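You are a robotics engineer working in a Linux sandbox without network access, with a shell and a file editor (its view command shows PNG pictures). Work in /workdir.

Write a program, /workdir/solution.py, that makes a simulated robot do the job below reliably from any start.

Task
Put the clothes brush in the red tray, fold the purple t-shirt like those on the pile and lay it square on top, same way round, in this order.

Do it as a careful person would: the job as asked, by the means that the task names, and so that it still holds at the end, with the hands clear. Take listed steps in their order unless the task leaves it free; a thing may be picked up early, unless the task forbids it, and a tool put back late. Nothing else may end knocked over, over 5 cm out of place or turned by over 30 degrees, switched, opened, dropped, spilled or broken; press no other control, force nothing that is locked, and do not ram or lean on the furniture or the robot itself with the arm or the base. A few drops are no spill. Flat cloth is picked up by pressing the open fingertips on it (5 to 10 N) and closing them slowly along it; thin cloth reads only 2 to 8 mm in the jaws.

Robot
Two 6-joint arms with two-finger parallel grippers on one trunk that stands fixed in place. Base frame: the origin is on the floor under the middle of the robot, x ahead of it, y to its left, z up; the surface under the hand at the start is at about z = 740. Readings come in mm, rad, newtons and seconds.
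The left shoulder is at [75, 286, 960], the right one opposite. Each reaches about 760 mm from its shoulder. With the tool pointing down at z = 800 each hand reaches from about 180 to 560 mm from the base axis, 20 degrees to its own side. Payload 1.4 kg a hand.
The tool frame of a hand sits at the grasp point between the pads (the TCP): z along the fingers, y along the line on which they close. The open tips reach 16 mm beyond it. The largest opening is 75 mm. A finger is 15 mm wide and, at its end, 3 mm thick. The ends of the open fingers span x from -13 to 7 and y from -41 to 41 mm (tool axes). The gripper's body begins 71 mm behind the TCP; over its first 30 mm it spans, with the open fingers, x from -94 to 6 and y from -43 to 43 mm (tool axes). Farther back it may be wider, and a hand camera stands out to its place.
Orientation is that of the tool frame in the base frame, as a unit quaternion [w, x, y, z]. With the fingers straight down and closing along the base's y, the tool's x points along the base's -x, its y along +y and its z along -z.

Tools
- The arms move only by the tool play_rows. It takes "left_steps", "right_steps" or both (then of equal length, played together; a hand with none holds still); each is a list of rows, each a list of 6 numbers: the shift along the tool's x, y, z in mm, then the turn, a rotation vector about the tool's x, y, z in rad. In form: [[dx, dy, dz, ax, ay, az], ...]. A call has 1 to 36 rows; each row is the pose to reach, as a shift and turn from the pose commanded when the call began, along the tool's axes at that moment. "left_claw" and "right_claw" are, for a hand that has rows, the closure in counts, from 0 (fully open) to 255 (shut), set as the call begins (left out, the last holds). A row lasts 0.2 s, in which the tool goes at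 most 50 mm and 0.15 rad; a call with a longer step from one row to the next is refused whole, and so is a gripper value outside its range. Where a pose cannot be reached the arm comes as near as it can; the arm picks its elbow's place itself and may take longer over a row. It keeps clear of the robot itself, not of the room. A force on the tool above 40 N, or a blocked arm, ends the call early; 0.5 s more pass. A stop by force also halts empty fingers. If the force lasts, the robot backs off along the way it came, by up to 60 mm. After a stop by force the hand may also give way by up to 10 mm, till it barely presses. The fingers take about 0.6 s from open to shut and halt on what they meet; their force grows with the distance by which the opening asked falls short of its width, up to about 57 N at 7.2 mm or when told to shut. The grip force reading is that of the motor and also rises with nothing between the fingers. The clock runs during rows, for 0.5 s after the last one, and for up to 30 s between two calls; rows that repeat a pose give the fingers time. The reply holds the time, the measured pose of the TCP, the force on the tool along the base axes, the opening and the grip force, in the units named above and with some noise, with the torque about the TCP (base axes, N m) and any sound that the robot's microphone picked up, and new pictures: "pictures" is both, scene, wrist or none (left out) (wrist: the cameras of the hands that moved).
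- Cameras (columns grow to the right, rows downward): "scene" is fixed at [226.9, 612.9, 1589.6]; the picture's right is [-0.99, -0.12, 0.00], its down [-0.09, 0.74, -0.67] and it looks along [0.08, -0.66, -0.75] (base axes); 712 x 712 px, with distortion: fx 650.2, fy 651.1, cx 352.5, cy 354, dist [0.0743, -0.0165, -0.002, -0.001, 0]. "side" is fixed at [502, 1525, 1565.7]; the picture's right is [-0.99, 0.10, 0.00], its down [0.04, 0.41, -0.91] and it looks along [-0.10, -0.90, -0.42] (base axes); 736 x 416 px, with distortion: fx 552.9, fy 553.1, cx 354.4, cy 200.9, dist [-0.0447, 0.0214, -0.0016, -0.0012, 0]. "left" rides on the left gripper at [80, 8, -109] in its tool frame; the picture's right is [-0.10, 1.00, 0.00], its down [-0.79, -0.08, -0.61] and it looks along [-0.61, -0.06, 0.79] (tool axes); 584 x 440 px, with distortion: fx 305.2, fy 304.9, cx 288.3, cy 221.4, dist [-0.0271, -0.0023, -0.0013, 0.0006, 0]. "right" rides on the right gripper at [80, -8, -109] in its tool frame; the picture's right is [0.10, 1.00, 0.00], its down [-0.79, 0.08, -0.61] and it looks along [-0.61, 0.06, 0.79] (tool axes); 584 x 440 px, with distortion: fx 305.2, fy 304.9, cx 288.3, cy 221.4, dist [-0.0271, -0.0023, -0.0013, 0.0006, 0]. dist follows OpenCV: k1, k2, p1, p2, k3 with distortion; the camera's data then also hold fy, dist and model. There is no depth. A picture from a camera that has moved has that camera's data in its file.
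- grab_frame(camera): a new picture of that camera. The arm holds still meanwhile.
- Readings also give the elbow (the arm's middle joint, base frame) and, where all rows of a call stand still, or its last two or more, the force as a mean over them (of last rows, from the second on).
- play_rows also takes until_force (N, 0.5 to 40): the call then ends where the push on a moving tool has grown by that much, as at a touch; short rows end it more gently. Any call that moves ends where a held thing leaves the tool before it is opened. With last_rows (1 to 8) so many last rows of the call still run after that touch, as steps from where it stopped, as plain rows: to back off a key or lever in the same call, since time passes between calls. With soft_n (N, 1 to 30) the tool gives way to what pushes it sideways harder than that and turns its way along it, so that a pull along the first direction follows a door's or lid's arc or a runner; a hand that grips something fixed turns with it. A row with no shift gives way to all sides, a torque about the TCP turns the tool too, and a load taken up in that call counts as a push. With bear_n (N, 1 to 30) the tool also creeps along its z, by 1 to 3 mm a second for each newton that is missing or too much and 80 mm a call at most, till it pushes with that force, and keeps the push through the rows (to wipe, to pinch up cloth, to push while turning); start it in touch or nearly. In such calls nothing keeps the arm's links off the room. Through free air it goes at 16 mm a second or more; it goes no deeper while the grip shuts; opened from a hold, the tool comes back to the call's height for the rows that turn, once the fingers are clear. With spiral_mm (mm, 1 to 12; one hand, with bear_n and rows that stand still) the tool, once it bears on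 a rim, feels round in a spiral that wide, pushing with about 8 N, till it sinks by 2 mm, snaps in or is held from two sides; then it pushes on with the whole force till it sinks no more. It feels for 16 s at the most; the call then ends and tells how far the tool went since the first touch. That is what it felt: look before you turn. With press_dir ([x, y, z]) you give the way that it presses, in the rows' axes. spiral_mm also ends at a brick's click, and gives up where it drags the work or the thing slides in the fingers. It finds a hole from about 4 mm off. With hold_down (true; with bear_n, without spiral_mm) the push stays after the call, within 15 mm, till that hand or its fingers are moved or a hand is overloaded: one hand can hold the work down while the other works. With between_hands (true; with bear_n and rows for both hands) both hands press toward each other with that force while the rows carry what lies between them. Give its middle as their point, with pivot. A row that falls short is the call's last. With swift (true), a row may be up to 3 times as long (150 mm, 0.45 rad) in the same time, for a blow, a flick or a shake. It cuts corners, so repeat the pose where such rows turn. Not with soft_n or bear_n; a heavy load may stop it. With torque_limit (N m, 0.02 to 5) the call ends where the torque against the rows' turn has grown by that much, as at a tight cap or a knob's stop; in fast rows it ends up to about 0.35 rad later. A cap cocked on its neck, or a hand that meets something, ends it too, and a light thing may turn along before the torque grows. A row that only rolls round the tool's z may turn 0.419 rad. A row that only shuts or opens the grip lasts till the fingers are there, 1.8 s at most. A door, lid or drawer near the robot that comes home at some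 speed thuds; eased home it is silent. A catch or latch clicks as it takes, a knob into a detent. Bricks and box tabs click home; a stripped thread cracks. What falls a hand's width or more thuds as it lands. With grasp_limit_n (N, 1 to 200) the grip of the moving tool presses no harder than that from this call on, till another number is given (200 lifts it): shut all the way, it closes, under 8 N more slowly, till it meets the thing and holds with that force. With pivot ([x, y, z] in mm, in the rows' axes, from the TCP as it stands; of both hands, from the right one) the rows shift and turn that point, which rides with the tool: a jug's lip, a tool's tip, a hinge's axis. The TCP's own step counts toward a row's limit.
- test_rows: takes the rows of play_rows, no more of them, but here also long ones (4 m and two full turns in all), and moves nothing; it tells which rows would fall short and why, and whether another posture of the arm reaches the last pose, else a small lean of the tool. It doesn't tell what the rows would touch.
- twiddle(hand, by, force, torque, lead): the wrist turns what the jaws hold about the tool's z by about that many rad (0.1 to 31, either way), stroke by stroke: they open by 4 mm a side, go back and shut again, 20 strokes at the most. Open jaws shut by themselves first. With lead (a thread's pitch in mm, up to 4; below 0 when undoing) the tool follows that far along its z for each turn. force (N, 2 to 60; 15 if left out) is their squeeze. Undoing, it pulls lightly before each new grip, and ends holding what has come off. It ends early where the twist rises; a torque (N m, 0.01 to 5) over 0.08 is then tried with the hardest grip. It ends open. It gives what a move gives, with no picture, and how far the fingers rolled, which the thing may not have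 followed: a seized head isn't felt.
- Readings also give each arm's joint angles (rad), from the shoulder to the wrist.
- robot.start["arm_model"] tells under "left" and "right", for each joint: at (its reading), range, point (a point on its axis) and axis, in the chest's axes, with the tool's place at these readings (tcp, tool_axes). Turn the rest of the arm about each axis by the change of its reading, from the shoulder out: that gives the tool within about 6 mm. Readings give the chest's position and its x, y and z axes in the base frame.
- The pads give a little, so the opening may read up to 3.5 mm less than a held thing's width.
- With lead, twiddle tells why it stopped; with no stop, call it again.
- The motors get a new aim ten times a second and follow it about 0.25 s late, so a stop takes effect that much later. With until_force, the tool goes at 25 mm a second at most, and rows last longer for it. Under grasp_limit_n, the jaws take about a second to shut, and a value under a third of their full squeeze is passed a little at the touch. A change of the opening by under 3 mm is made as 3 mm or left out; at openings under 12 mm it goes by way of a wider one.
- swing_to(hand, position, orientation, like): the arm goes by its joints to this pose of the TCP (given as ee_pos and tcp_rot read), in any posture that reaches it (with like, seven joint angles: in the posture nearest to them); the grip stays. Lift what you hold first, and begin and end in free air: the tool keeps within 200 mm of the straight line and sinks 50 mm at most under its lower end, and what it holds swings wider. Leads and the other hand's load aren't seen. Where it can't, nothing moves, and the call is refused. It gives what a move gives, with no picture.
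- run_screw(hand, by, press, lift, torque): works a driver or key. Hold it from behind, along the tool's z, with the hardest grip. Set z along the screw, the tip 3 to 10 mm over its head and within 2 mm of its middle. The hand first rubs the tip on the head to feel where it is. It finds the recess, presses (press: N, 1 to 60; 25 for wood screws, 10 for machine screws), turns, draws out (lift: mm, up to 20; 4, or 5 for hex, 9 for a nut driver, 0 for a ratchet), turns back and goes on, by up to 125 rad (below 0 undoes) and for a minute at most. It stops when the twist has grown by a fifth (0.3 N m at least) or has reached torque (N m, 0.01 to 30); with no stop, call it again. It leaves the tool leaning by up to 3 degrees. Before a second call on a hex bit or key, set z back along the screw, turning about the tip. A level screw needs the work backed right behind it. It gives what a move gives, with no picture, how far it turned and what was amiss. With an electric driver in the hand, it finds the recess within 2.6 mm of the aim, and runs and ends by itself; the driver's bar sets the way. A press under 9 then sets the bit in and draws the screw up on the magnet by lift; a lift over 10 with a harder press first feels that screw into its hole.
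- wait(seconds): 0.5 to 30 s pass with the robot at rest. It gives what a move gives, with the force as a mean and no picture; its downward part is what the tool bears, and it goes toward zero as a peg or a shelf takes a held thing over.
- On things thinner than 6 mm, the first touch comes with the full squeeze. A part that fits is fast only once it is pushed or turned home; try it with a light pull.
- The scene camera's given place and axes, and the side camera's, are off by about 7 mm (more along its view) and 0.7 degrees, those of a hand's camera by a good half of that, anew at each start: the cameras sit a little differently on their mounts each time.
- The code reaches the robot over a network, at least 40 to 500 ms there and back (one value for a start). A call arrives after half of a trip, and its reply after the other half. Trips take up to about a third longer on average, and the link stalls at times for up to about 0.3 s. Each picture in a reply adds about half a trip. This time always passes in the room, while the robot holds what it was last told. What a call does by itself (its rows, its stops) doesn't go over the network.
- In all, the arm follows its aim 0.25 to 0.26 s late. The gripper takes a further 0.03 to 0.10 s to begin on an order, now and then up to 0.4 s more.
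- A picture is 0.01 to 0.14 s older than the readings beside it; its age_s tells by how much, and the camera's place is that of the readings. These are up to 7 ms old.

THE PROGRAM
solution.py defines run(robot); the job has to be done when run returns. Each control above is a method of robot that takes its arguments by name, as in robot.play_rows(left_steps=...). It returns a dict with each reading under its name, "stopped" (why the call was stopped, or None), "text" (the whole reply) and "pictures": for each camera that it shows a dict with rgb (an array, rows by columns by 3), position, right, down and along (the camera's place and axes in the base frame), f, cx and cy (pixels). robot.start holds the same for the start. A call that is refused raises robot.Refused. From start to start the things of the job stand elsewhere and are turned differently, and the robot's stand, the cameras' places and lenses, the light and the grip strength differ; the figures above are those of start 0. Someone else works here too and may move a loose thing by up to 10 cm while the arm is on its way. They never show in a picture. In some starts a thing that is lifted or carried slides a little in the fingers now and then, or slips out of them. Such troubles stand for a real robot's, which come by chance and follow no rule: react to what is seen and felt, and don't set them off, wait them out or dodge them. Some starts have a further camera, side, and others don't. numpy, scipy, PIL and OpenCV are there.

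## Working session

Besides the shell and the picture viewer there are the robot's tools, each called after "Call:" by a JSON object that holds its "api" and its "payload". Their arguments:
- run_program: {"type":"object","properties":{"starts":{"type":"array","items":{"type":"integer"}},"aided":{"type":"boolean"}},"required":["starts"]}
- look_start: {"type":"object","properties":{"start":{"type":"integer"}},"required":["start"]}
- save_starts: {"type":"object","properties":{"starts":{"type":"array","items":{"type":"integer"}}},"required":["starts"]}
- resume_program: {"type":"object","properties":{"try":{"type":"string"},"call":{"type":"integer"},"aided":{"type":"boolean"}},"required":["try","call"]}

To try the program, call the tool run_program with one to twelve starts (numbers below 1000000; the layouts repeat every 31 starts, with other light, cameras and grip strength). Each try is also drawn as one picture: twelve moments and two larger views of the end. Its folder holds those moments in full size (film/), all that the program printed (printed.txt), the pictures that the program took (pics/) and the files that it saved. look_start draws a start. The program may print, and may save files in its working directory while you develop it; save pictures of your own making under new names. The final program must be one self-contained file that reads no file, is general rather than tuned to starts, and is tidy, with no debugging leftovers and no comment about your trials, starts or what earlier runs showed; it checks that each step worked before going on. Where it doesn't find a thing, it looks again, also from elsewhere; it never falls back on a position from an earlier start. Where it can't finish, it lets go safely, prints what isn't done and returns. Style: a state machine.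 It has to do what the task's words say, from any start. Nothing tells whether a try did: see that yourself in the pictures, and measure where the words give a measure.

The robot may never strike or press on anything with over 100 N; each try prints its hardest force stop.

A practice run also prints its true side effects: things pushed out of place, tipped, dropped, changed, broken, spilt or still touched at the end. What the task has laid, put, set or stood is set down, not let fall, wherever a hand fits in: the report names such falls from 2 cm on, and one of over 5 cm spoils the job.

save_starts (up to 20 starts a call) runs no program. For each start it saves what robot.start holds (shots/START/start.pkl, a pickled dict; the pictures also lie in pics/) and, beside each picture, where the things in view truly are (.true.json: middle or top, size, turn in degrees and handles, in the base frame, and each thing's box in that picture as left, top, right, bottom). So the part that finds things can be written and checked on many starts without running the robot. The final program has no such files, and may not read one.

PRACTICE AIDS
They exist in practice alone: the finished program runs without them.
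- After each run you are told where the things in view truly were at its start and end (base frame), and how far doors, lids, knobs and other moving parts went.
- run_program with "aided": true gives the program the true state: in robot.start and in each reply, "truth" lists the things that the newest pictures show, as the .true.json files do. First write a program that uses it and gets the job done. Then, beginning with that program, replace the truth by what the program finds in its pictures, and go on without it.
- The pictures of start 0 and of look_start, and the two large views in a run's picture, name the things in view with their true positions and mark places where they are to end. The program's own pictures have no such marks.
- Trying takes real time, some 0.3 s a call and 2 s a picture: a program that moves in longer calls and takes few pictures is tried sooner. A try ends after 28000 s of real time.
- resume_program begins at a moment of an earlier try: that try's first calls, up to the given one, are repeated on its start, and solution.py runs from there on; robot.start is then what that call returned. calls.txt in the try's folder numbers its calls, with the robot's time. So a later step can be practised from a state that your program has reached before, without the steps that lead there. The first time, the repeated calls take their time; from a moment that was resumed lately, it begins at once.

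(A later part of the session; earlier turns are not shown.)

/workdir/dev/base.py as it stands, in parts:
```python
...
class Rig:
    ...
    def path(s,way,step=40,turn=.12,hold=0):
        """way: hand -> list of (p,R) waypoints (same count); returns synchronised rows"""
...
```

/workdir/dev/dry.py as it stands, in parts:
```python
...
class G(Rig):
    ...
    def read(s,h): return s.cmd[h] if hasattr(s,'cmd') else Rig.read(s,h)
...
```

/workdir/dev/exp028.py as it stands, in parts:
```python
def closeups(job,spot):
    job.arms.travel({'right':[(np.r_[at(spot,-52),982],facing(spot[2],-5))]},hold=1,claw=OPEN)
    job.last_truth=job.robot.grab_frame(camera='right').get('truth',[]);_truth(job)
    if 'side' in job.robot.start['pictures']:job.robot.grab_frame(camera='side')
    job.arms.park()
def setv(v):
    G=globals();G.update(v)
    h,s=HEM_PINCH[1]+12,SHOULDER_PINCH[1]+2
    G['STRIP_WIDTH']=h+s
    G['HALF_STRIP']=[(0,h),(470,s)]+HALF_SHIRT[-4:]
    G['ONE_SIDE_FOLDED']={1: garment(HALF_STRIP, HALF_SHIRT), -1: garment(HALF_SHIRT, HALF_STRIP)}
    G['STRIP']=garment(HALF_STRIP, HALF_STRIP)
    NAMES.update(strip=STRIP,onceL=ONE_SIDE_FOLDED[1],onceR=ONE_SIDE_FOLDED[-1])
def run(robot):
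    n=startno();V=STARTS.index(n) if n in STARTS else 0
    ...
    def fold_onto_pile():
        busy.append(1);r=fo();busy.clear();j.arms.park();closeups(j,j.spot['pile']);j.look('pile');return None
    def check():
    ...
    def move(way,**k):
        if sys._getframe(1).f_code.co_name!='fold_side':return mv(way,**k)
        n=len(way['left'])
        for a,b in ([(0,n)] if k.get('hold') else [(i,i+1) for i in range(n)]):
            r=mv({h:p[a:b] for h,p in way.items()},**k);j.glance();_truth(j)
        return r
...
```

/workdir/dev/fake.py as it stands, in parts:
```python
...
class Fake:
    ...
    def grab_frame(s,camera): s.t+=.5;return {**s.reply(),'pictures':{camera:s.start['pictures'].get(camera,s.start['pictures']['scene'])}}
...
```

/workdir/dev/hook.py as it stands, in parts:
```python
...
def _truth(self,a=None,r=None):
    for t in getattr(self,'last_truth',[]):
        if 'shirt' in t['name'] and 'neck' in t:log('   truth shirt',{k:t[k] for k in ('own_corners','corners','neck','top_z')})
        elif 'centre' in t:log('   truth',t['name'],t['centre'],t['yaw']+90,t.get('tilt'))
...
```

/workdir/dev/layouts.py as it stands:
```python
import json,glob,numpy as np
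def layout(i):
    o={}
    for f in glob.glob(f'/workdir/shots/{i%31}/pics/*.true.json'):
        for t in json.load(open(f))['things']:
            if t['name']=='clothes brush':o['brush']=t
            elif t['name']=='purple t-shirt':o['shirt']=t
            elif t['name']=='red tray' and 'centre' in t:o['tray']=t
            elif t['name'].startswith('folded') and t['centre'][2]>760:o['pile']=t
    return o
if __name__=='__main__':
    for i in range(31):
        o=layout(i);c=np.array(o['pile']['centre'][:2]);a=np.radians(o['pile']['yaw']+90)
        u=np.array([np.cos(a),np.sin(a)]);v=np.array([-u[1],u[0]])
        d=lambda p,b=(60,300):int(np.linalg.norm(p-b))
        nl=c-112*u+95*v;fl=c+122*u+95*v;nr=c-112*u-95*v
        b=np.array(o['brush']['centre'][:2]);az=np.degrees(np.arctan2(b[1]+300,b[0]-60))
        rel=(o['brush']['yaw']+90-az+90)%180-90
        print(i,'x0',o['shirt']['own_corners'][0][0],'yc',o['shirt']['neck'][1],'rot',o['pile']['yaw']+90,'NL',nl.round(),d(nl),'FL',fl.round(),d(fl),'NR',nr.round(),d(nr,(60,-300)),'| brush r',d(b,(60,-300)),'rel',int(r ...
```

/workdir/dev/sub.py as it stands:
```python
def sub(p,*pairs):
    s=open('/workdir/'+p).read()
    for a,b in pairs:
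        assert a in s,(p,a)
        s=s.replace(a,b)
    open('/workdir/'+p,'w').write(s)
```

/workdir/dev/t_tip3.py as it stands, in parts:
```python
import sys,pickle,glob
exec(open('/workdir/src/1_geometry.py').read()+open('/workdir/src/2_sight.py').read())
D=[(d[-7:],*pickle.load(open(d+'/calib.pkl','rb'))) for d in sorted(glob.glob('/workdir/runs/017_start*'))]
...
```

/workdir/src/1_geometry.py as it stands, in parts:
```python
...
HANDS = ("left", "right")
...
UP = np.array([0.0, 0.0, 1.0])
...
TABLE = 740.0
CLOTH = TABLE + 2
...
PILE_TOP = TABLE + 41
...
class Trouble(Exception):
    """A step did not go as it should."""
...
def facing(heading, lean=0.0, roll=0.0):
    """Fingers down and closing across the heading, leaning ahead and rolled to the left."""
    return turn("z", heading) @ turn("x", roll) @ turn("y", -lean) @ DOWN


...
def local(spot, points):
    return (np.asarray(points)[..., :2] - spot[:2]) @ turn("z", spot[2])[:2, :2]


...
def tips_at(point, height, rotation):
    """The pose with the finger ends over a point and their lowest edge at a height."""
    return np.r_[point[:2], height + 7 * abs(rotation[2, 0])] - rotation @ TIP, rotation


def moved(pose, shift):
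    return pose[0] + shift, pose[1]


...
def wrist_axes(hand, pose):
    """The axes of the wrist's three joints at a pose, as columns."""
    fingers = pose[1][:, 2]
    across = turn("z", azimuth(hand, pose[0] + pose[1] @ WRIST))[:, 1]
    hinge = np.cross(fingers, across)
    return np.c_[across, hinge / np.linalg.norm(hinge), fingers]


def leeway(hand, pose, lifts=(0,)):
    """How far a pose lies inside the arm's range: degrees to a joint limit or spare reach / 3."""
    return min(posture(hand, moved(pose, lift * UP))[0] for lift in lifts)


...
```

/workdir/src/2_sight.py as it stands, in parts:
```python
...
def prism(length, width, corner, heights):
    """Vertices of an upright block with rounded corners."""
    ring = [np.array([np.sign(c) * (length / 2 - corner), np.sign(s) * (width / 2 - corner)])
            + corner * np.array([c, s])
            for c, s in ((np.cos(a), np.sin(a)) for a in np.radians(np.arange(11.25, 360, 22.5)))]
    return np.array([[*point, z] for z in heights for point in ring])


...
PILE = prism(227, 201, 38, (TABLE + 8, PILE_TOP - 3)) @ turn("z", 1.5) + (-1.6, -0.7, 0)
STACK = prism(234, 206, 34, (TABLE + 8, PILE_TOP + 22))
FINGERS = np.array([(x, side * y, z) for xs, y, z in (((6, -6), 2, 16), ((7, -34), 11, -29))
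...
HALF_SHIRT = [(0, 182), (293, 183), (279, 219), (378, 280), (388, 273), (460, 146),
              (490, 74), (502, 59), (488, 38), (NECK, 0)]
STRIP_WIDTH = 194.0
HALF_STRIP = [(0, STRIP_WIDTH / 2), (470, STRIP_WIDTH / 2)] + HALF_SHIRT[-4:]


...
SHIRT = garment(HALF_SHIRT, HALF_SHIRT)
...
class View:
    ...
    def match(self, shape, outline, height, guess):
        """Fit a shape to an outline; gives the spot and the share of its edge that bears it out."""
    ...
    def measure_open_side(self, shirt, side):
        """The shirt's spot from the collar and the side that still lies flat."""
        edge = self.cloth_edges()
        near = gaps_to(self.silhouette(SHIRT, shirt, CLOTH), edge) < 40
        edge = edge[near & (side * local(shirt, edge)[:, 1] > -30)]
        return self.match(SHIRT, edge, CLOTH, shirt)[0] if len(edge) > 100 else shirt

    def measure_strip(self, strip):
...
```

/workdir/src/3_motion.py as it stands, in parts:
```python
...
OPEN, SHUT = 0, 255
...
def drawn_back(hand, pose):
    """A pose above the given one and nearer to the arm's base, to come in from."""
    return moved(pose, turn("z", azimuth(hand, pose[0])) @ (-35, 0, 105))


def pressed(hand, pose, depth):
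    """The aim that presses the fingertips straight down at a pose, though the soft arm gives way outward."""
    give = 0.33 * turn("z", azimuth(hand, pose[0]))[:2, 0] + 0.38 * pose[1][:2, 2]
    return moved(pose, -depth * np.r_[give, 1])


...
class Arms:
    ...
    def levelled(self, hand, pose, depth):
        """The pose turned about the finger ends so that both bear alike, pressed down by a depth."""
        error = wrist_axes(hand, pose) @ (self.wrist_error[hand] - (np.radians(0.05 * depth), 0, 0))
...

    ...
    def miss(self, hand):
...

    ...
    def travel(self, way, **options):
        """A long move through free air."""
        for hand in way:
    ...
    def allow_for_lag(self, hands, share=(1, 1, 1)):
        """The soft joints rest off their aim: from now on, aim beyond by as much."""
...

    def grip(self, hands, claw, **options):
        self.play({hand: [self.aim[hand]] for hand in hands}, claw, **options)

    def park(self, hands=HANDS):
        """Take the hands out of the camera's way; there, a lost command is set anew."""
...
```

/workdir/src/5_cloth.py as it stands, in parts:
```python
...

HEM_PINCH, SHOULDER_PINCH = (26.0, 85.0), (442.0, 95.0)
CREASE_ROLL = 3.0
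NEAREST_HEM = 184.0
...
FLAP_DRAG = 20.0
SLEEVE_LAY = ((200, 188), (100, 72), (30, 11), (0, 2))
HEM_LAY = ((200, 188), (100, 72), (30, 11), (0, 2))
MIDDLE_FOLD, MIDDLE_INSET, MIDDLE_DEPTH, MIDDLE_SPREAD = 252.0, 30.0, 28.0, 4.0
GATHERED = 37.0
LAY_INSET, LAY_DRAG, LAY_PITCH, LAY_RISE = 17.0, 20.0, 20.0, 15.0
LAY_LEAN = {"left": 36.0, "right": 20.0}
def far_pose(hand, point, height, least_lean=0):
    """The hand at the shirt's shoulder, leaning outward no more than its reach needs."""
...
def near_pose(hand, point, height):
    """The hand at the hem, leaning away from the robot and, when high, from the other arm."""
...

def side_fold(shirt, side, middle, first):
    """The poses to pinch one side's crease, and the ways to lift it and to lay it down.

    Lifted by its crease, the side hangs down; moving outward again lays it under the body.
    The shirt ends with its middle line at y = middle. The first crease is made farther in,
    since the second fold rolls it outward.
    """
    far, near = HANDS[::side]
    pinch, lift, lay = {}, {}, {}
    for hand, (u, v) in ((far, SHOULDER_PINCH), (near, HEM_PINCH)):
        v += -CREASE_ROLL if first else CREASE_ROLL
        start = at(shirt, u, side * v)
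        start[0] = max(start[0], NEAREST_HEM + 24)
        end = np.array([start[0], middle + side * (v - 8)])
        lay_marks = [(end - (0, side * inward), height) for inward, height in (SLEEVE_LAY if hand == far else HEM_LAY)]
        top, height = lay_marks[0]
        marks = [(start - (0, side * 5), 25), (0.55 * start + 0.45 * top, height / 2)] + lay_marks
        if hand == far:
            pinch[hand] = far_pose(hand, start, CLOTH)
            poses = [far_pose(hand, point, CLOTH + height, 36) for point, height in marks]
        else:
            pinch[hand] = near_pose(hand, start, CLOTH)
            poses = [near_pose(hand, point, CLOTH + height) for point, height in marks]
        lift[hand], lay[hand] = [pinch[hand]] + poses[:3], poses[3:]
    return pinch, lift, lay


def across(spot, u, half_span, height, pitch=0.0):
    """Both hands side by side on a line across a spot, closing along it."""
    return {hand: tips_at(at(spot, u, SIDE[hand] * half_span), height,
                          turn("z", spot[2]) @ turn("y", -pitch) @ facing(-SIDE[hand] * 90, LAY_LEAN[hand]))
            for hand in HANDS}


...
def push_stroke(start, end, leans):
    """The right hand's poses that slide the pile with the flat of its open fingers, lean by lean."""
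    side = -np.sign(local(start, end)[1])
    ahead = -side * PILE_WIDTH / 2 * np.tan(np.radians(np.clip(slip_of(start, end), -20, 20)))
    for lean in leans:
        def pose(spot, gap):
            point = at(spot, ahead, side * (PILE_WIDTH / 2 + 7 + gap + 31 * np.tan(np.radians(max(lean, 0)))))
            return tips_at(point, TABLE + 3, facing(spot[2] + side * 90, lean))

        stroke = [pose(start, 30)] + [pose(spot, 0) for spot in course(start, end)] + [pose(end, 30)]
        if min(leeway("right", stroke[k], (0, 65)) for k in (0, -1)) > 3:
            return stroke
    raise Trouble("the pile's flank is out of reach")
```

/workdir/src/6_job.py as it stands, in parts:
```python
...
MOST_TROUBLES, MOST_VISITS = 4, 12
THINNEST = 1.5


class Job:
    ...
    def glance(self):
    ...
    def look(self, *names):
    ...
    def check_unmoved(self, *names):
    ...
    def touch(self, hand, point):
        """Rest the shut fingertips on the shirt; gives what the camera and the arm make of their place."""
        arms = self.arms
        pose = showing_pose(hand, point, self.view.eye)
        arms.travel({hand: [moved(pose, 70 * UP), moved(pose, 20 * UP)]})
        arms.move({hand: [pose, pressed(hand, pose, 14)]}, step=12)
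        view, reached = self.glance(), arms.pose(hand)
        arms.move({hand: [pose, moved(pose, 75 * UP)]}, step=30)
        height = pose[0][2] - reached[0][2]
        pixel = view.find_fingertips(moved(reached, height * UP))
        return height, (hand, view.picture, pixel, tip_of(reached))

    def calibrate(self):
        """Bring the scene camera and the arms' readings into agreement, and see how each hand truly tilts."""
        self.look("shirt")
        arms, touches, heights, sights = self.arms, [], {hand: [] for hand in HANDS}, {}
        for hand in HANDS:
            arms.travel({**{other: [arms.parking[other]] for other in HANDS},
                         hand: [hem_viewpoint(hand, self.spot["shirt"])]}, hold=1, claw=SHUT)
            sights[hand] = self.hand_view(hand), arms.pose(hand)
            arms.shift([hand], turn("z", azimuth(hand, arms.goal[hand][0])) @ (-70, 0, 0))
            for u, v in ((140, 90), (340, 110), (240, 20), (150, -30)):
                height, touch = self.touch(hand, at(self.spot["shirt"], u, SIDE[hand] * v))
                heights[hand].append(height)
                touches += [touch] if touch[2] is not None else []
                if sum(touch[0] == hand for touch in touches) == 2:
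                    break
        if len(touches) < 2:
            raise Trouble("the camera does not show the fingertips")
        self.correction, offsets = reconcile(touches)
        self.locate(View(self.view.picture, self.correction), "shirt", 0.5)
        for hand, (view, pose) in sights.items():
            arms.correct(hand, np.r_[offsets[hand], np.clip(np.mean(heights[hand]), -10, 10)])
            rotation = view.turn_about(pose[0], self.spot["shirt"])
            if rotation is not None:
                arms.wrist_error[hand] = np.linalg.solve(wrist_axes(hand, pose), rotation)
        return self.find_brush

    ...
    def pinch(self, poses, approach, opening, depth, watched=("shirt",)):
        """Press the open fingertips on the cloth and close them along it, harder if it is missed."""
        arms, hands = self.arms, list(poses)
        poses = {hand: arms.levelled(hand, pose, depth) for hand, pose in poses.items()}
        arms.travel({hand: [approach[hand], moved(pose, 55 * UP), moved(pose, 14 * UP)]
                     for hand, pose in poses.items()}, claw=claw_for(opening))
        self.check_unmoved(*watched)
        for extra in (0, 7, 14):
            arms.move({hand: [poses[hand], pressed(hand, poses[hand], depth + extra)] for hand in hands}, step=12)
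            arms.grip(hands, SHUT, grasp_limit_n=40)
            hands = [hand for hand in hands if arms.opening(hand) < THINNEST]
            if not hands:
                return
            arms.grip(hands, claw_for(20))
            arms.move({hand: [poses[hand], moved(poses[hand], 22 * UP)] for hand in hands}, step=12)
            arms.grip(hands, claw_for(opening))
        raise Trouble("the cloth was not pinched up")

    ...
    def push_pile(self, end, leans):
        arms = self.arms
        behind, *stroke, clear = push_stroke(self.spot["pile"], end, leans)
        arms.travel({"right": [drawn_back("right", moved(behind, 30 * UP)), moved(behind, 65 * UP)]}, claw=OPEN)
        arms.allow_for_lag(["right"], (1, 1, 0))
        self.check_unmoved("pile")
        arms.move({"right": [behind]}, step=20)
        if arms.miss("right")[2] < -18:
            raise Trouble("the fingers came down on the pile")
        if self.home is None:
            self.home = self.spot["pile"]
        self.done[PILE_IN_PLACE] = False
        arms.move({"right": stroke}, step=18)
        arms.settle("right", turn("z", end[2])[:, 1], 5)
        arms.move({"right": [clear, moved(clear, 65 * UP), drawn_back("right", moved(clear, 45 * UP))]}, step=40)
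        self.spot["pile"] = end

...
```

```bash
cd /workdir; python3 - <<'EOF'
import sys;sys.path.insert(0,'dev')
from sub import sub
sub('src/2_sight.py',
("""        return self.match(SHIRT, edge, CLOTH, shirt)[0] if len(edge) > 100 else shirt
""","""        if len(edge) < 100:
            return shirt
        spot = self.match(SHIRT, edge, CLOTH, shirt)[0]
        return np.r_[at(shirt, 0, local(shirt, spot)[1]), spot[2]]
"""),
("STACK = prism(234, 206, 34, (TABLE + 8, PILE_TOP + 22))","STACK = prism(234, 210, 34, (TABLE + 8, PILE_TOP + 28))"),
("""STRIP_WIDTH = 194.0
HALF_STRIP = [(0, STRIP_WIDTH / 2), (470, STRIP_WIDTH / 2)] + HALF_SHIRT[-4:]
""","""STRIP_WIDTH = 180.0
HALF_STRIP = [(0, STRIP_WIDTH / 2 - 4), (470, STRIP_WIDTH / 2 + 4)] + HALF_SHIRT[-4:]
"""))
s=open('src/5_cloth.py').read()
a=s.index('def side_fold');b=s.index('def across')
s=s[:a]+'''def side_fold(shirt, side, middle, first):
    """The poses to pinch one side's crease, and the ways to lift it and to lay it down.

    Lifted by its crease, the side hangs down; moving outward again lays it under the body.
    The shirt ends with its middle line at y = middle. The first crease is made farther in,
    since the second fold rolls it outward.
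    """
    tracks = []
    for (u, v), marks in ((SHOULDER_PINCH, SLEEVE_TRACK), (HEM_PINCH, HEM_TRACK)):
        v += -CREASE_ROLL if first else CREASE_ROLL
        x, y = at(shirt, u, side * v)
        x, end = max(x, NEAREST_HEM + 24), middle + side * (v - 8)
        tracks.append(np.array([(x, y, 0), (x, y - side * 5, 25)]
                               + [(x, end - side * inward, height) for inward, height in marks]))
    shoulder, hem = tracks
    gaps = (shoulder - hem) ** 2
    hem[:, 0] = shoulder[:, 0] - np.sqrt(gaps[0].sum() - gaps[:, 1:].sum(1))
    far, near = HANDS[::side]
    poses = {far: [far_pose(far, point, CLOTH + point[2], 36 if point[2] else 0) for point in shoulder],
             near: [near_pose(near, point, CLOTH + point[2]) for point in hem]}
    return ({hand: poses[hand][0] for hand in poses}, {hand: poses[hand][:4] for hand in poses},
            {hand: poses[hand][4:] for hand in poses})


'''+s[b:]
open('src/5_cloth.py','w').write(s)
sub('src/5_cloth.py',
("HEM_PINCH, SHOULDER_PINCH = (26.0, 85.0), (442.0, 95.0)","HEM_PINCH, SHOULDER_PINCH = (26.0, 76.0), (442.0, 88.0)"),
("SLEEVE_LAY = ((200, 188), (100, 72), (30, 11), (0, 2))\nHEM_LAY = ((200, 188), (100, 72), (30, 11), (0, 2))\n",
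 "SLEEVE_TRACK = ((75, 105), (220, 205), (105, 75), (30, 11), (0, 2))\nHEM_TRACK = ((60, 62), (190, 125), (100, 66), (30, 11), (0, 2))\n"),
("LAY_INSET, LAY_DRAG, LAY_PITCH, LAY_RISE = 17.0, 20.0,","LAY_INSET, LAY_DRAG, LAY_PITCH, LAY_RISE = 22.0, 10.0,"),
("return tips_at(point, TABLE + 3, facing(spot[2] + side * 90, lean))","return tips_at(point, TABLE, facing(spot[2] + side * 90, lean))"),
("leeway(\"right\", stroke[k], (0, 65))","leeway(\"right\", stroke[k], (0, 70))"))
sub('src/3_motion.py',
("""    def grip(self, hands, claw, **options):""",
'''    def feel_down(self, hand, pose):
        """Lower the fingertips until they rest; gives how far below the pose that is."""
        for depth in (2, 14, 26):
            self.move({hand: [pressed(hand, pose, depth)]}, step=12)
            if self.miss(hand)[2] < -8.5:
                break
        return pose[0][2] - self.pose(hand)[0][2]

    def grip(self, hands, claw, **options):'''))
sub('src/6_job.py',
("""        arms.travel({hand: [moved(pose, 70 * UP), moved(pose, 20 * UP)]})
        arms.move({hand: [pose, pressed(hand, pose, 14)]}, step=12)
        view, reached = self.glance(), arms.pose(hand)
        arms.move({hand: [pose, moved(pose, 75 * UP)]}, step=30)
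        height = pose[0][2] - reached[0][2]
""","""        arms.travel({hand: [moved(pose, 75 * UP), moved(pose, 35 * UP)]})
        height = arms.feel_down(hand, pose)
        view, reached = self.glance(), arms.pose(hand)
        arms.move({hand: [moved(pose, -height * UP), moved(pose, 80 * UP)]}, step=30)
"""),
("np.clip(np.mean(heights[hand]), -10, 10)","np.mean(heights[hand])"),
("[approach[hand], moved(pose, 55 * UP), moved(pose, 14 * UP)]","[approach[hand], moved(pose, 55 * UP), moved(pose, 30 * UP), moved(pose, 18 * UP)]"),
("""        self.look("shirt")
        return self.draw_shirt if""","""        self.look("shirt")
        if self.folded_side:
            self.spot["shirt"] = self.view.measure_open_side(self.spot["shirt"], -self.folded_side)
            return self.fold_side
        return self.draw_shirt if"""),
("""        behind, *stroke, clear = push_stroke(self.spot["pile"], end, leans)
        arms.travel({"right": [drawn_back("right", moved(behind, 30 * UP)), moved(behind, 65 * UP)]}, claw=OPEN)
        arms.allow_for_lag(["right"], (1, 1, 0))
        self.check_unmoved("pile")
        arms.move({"right": [behind]}, step=20)
        if arms.miss("right")[2] < -18:
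            raise Trouble("the fingers came down on the pile")
""","""        stroke = [arms.levelled("right", pose, 0) for pose in push_stroke(self.spot["pile"], end, leans)]
        arms.travel({"right": [drawn_back("right", moved(stroke[0], 30 * UP)), moved(stroke[0], 70 * UP)]}, claw=OPEN)
        arms.allow_for_lag(["right"], (1, 1, 0))
        self.check_unmoved("pile")
        height = -arms.feel_down("right", stroke[0])
        if height > 20:
            raise Trouble("the fingers came down on the pile")
        behind, *stroke, clear = [moved(pose, (height + PUSH_HEIGHT) * UP) for pose in stroke]
        arms.move({"right": [moved(behind, 12 * UP), behind]})
"""),
("THINNEST = 1.5\n","THINNEST = 1.5\nPUSH_HEIGHT = 7.0\n"))
s=open('dev/exp028.py').read()
s=s[s.index('def setv'):s.index('TRACE=1')]
s=s.replace("h,s=HEM_PINCH[1]+12,SHOULDER_PINCH[1]+2","h,s=HEM_PINCH[1]+10,SHOULDER_PINCH[1]+6").replace("j.look('pile');return None","return r if RETURN else None")
open('dev/closeup.py','w').write('''def closeups(job,spot):
    A=job.arms
    for back,z,lean in ((95,1040,8),(70,1030,8),(50,1020,8),(30,1000,5)):
        P=(np.r_[at(spot,-back),z],facing(spot[2],lean))
        if leeway('right',P)>3:break
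    A.travel({'right':[P]},hold=1,claw=OPEN)
    r=job.robot.grab_frame(camera='right');job.last_truth=r.get('truth',[]);_truth(job)
    pic=r['pictures']['right'];pose=A.pose('right');rot=wrist_axes('right',pose)@A.wrist_error['right']
    c=np.r_[A.offset['right']+np.cross(rot,pic['position']-pose[0]),rot]
    pickle.dump(dict(pic=pic,c=c,spot=spot,truth=job.last_truth),open('top%d.pkl'%len(glob.glob('top*.pkl')),'wb'))
    if 'side' in job.robot.start['pictures']:job.robot.grab_frame(camera='side')
    A.park()
import glob
''')
open('dev/exp029.py','w').write(open('dev/closeup.py').read()+s+'''TRACE=1;RETURN=1
VARIANTS=[{},dict(SLEEVE_TRACK=((75,95),(200,188),(100,72),(30,11),(0,2)))]
STARTS=list(range(2074,2086))
''')
s=open('dev/exp029.py').read().replace("[(i,i+1) for i in range(n)]","[(0,n)]")
open('dev/exp029.py','w').write(s)
EOF
dev/build.sh; cd dev; python3 fake.py 2>&1 | cut -c1-260 | head -40; cd ..; dev/build.sh exp029
```

```text
1223 solution.py
0 Done.
      take_brush right not clear [ 534. -461.  807.] pile [ 428. -477.   -6.]
      grip right not clear [ 534. -461.  807.] pile [ 428. -477.   -6.]
1 Done.
2 Done.
3 Done.
4 Done.
5 Done.
6 Done.
7 Done.
8 Done.
      touch right leeway [-0.3, 320.0, 11.0, 861.0]
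9 Done.
10 Done.
11 Done.
12 Done.
13 Done.
14 Done.
15 Done.
16 Done.
17 Done.
18 Done.
19 Done.
      pinch right guard [23.0, 165.0, 58.0, 863.0]
      grip right guard [23.0, 165.0, 58.0, 863.0]
20 Done.
21 Done.
22 Done.
23 Done.
24 Done.
25 Done.
26 Done.
27 Done.
28 Done.
29 Done.
30 Done.
      touch left leeway [-0.3, 270.0, -46.0, 864.0]
1361 solution.py
```

```bash
cd /workdir; ls; ls src dev runs | head -150; wc -l src/*; cat dev/build.sh; cat dev/exp029.py; cat dev/hook.py; cat dev/closeup.py
```

```text
__pycache__
dev
pics
runs
shots
solution.py
src
start0
view
dev:
__pycache__
at.py
base.py
build.sh
clean_025.py
closeup.py
counter
crop.py
dry.py
exp010.py
exp015.py
exp017.py
exp018.py
exp021.py
exp022.py
exp023.py
exp027.py
exp028.py
exp029.py
fake.py
fold.py
fold2.py
hang.py
hook.py
kin.py
last.sh
layouts.py
lib.py
logs.sh
mont.py
om.py
ortho.py
pileview.py
pk.sh
score.py
see.py
sides.py
stages.py
sub.py
summ.py
t_bias.py
t_brush.py
t_cal.py
t_cal2.py
t_col.py
t_find.py
t_frame.py
t_hand.py
t_ik.py
t_once.py
t_once2.py
t_once3.py
t_park.py
t_pile.py
t_pile2.py
t_probe.py
t_probe2.py
t_probe3.py
t_reach.py
t_ret.py
t_slide.py
t_strip.py
t_tip.py
t_tip2.py
t_tip3.py
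tab.py
top.py
trace.py
trace2.py
zoom.py

runs:
003_start0
004_start0
004_start31
005_start0
005_start31
005_start62
006_start0
007_start0
008_start0
009_start0
009_start124
009_start155
009_start186
009_start217
009_start248
009_start279
009_start31
009_start310
009_start341
009_start62
009_start93
010_start0
010_start124
010_start155
010_start186
010_start217
010_start248
010_start279
010_start31
010_start310
010_start341
010_start62
010_start93
011_start124
011_start155
012_start0
012_start124
012_start31
012_start62
012_start93
013_start0
013_start124
013_start155
013_start186
013_start217
013_start248
013_start279
013_start31
013_start310
013_start341
013_start465
013_start62
014_start0
014_start124
014_start155
014_start186
014_start217
014_start248
014_start279
014_start31
014_start310
014_start341
014_start62
014_start93
015_start0
016_start0
016_start124
016_start155
016_start186
016_start217
016_start248
016_start279
016_start31
016_start310
016_start341
016_start62
016_start93
  148 src/1_geometry.py
  289 src/2_sight.py
  181 src/3_motion.py
   56 src/4_brush.py
  124 src/5_cloth.py
  425 src/6_job.py
 1223 total
#!/bin/bash
# build.sh [experiment]: solution.py from src, with the development hooks if an experiment is named
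cd /workdir; cat src/[0-9]_*.py > solution.py
[ -n "$1" ] && cat dev/hook.py dev/$1.py >> solution.py
python3 -m py_compile solution.py && wc -l solution.py
def closeups(job,spot):
    A=job.arms
    for back,z,lean in ((95,1040,8),(70,1030,8),(50,1020,8),(30,1000,5)):
        P=(np.r_[at(spot,-back),z],facing(spot[2],lean))
        if leeway('right',P)>3:break
    A.travel({'right':[P]},hold=1,claw=OPEN)
    r=job.robot.grab_frame(camera='right');job.last_truth=r.get('truth',[]);_truth(job)
    pic=r['pictures']['right'];pose=A.pose('right');rot=wrist_axes('right',pose)@A.wrist_error['right']
    c=np.r_[A.offset['right']+np.cross(rot,pic['position']-pose[0]),rot]
    pickle.dump(dict(pic=pic,c=c,spot=spot,truth=job.last_truth),open('top%d.pkl'%len(glob.glob('top*.pkl')),'wb'))
    if 'side' in job.robot.start['pictures']:job.robot.grab_frame(camera='side')
    A.park()
import glob
def setv(v):
    G=globals();G.update(v)
    h,s=HEM_PINCH[1]+10,SHOULDER_PINCH[1]+6
    G['STRIP_WIDTH']=h+s
    G['HALF_STRIP']=[(0,h),(470,s)]+HALF_SHIRT[-4:]
    G['ONE_SIDE_FOLDED']={1: garment(HALF_STRIP, HALF_SHIRT), -1: garment(HALF_SHIRT, HALF_STRIP)}
    G['STRIP']=garment(HALF_STRIP, HALF_STRIP)
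    NAMES.update(strip=STRIP,onceL=ONE_SIDE_FOLDED[1],onceR=ONE_SIDE_FOLDED[-1])
def run(robot):
    n=startno();V=STARTS.index(n) if n in STARTS else 0
    v=VARIANTS[V%len(VARIANTS)]
    setv(v);log('variant',v,truths(n));j=Job(robot)
    fo=j.fold_onto_pile;cc=j.check_cloth_held;busy=[]
    def fold_onto_pile():
        busy.append(1);r=fo();busy.clear();j.arms.park();closeups(j,j.spot['pile']);return r if RETURN else None
    def check():
        if busy:
            busy.append(1)
            if len(busy)==3:
                j.glance();_truth(j)
                if 'side' in robot.start['pictures']:robot.grab_frame(camera='side')
        cc()
    def find_brush():
        j.look('pile');return j.find_flat_shirt
    mv=j.arms.move
    def move(way,**k):
        if sys._getframe(1).f_code.co_name!='fold_side':return mv(way,**k)
        n=len(way['left'])
        for a,b in ([(0,n)] if k.get('hold') else [(0,n)]):
            r=mv({h:p[a:b] for h,p in way.items()},**k);j.glance();_truth(j)
        return r
    if TRACE:j.arms.move=move
    j.fold_onto_pile=fold_onto_pile;j.check_cloth_held=check;j.find_brush=find_brush
    j.run();print('t',j.arms.reply['t'])
TRACE=1;RETURN=1
VARIANTS=[{},dict(SLEEVE_TRACK=((75,95),(200,188),(100,72),(30,11),(0,2)))]
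STARTS=list(range(2074,2086))
# development hooks: logging and truth
import sys,os,time,pickle,json,traceback
sys.path.insert(0,'/workdir/dev')
from layouts import layout
np.set_printoptions(precision=1,suppress=True,linewidth=200)
_f=open('log.txt','w',buffering=1)
def log(*a): print(*a,file=_f)
def startno(): return int(os.getcwd().split('start')[-1].split('_')[0])
def truths(i):
    o=layout(i);s=o['shirt']['neck']
    return dict(shirt=np.array([s[0]-484,s[1],0]),**{k:np.array([*o[k]['centre'][:2],o[k]['yaw']+90]) for k in ('pile','tray','brush')})
_play=Arms.play;_n=[0]
def _logged(self,way,claw=None,**k):
    t=time.time();fr=sys._getframe(1);who=[]
    while fr and len(who)<6:
        if fr.f_code.co_name not in('<genexpr>','run','_logged'):who.append(fr.f_code.co_name)
        fr=fr.f_back
    try: return _play(self,way,claw,**k)
    finally:
        r=self.reply;_n[0]+=1
        log(f'[{_n[0]}] {"<".join(who[:4])} rows={len(next(iter(way.values())))} t={r["t"]} real={time.time()-t:.0f} stop={r["stopped"]}')
        for h in way:
            p,R=self.pose(h)
            log('   ',h,'tip',tip_of((p,R)),'off',-self.miss(h),'lag',self.lag[h],'rot',np.degrees(Rotation.from_matrix(R@self.aim[h][1].T).as_rotvec()),'F',r[h+'_contact_force'],'w',self.opening(h),r[h+'_grasp_force'])
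        for l in r['text'].split('\n'):
            if not l.startswith(('t:','left_','right_','chest')) and l.strip() and 'joints allow' not in l and 'stops so far' not in l: log('    >',l)
Arms.play=_logged
THINGS={'brush':(BRUSH,WOOD),'tray':(TRAY,RED),'shirt':(SHIRT,PURPLE),'pile':(PILE,PURPLE)}
NAMES=dict(brush=BRUSH,tray=TRAY,pile=PILE,shirt=SHIRT,strip=STRIP,stack=STACK,onceL=ONE_SIDE_FOLDED[1],onceR=ONE_SIDE_FOLDED[-1])
_find=View.find
def _lfind(self,shape,hue,need,hint=None):
    self.share=0;s=_find(self,shape,hue,need,hint);log('find',[k for k,v in NAMES.items() if v is shape],s,round(self.share,2));return s
View.find=_lfind
_match=View.match
def _lmatch(self,*a):
    r=_match(self,*a);self.share=max(getattr(self,'share',0),r[1]);return r
View.match=_lmatch
def truefit(pic,T,names=('shirt','tray','brush')):
    v=View(pic,np.zeros(6));px={}
    for k in names:
        sh,hue=THINGS[k];h=sh[:,2].mean();sp=_find(v,sh,hue,.3)
        if sp is None or apart(sp,T[k])>45:continue
        o=np.concatenate(v.outlines(hue,h));o=o[gaps_to(v.silhouette(sh,sp,h),o)<7]
        px[k]=v.pixels(np.c_[o,np.full(len(o),h)])
    sc=np.r_[7,7,7,[np.radians(.5)]*3]
    def f(c):
        w=View(pic,c*sc)
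        return np.concatenate([c*4]+[gaps_to(w.silhouette(THINGS[k][0],T[k],THINGS[k][0][:,2].mean()),w.onto(p,THINGS[k][0][:,2].mean())) for k,p in px.items()])
    return least_squares(f,np.zeros(6),loss='soft_l1',f_scale=3).x*sc

def _wrap(cls,name,after=None):
    f=getattr(cls,name)
    def g(self,*a,**k):
        if cls is Job and not a:log('STATE',name,self.arms.reply['t'],'cpu %.1f'%time.process_time())
        try:r=f(self,*a,**k)
        except Trouble as e:
            if cls is Job and not a:log('TROUBLE',name,e)
            raise
        if after:after(self,a,r)
        return r
    g.__name__=name;setattr(cls,name,g)
def _truth(self,a=None,r=None):
    for t in getattr(self,'last_truth',[]):
        if 'shirt' in t['name'] and 'neck' in t:log('   truth shirt',{k:t[k] for k in ('own_corners','corners','neck','top_z')})
        elif 'centre' in t:log('   truth',t['name'],t['centre'],t['yaw']+90,t.get('tilt'))
def _glance(self):
    r=self.robot.grab_frame(camera='scene');self.last_truth=r.get('truth',[]);return View(r['pictures']['scene'],self.correction)
Job.glance=_glance
for _s in [k for k,v in vars(Job).items() if callable(v) and v.__code__.co_argcount==1 and k not in('__init__','glance','other_views','run','look','check_unmoved','set_down','open_hands','rise') and not k.startswith('check_cloth')]:_wrap(Job,_s)
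_look=Job.look
def _llook(self,*n):
    try:_look(self,*n)
    finally:_truth(self)
Job.look=_llook
_cal=Job.calibrate
def calibrate(s):
    r=_cal(s);log('calib',s.correction[:3],np.degrees(s.correction[3:]),s.arms.offset,{h:np.degrees(e) for h,e in s.arms.wrist_error.items()});return r
Job.calibrate=calibrate
_wrap(Job,'centred_on_brush',lambda s,a,r:log('centred',a[0],r[0]-a[1][0]))
_wrap(View,'overhang',lambda s,a,r:log('overhang',r))
_wrap(Job,'touch',lambda s,a,r:log('touch',a,r[0],r[1][2]))
_wrap(Job,'has_moved',lambda s,a,r:log('has_moved',a[1:],r))
_wrap(View,'measure_strip',lambda s,a,r:log('measure',r))
def closeups(job,spot):
    job.arms.travel({'right':[(np.r_[at(spot,-52),982],facing(spot[2],-5))]},hold=1,claw=OPEN)
    job.last_truth=job.robot.grab_frame(camera='right').get('truth',[]);_truth(job)
    if 'side' in job.robot.start['pictures']:job.robot.grab_frame(camera='side')
    job.arms.park()
def closeups(job,spot):
    A=job.arms
    for back,z,lean in ((95,1040,8),(70,1030,8),(50,1020,8),(30,1000,5)):
        P=(np.r_[at(spot,-back),z],facing(spot[2],lean))
        if leeway('right',P)>3:break
    A.travel({'right':[P]},hold=1,claw=OPEN)
    r=job.robot.grab_frame(camera='right');job.last_truth=r.get('truth',[]);_truth(job)
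    pic=r['pictures']['right'];pose=A.pose('right');rot=wrist_axes('right',pose)@A.wrist_error['right']
    c=np.r_[A.offset['right']+np.cross(rot,pic['position']-pose[0]),rot]
    pickle.dump(dict(pic=pic,c=c,spot=spot,truth=job.last_truth),open('top%d.pkl'%len(glob.glob('top*.pkl')),'wb'))
    if 'side' in job.robot.start['pictures']:job.robot.grab_frame(camera='side')
    A.park()
import glob
```

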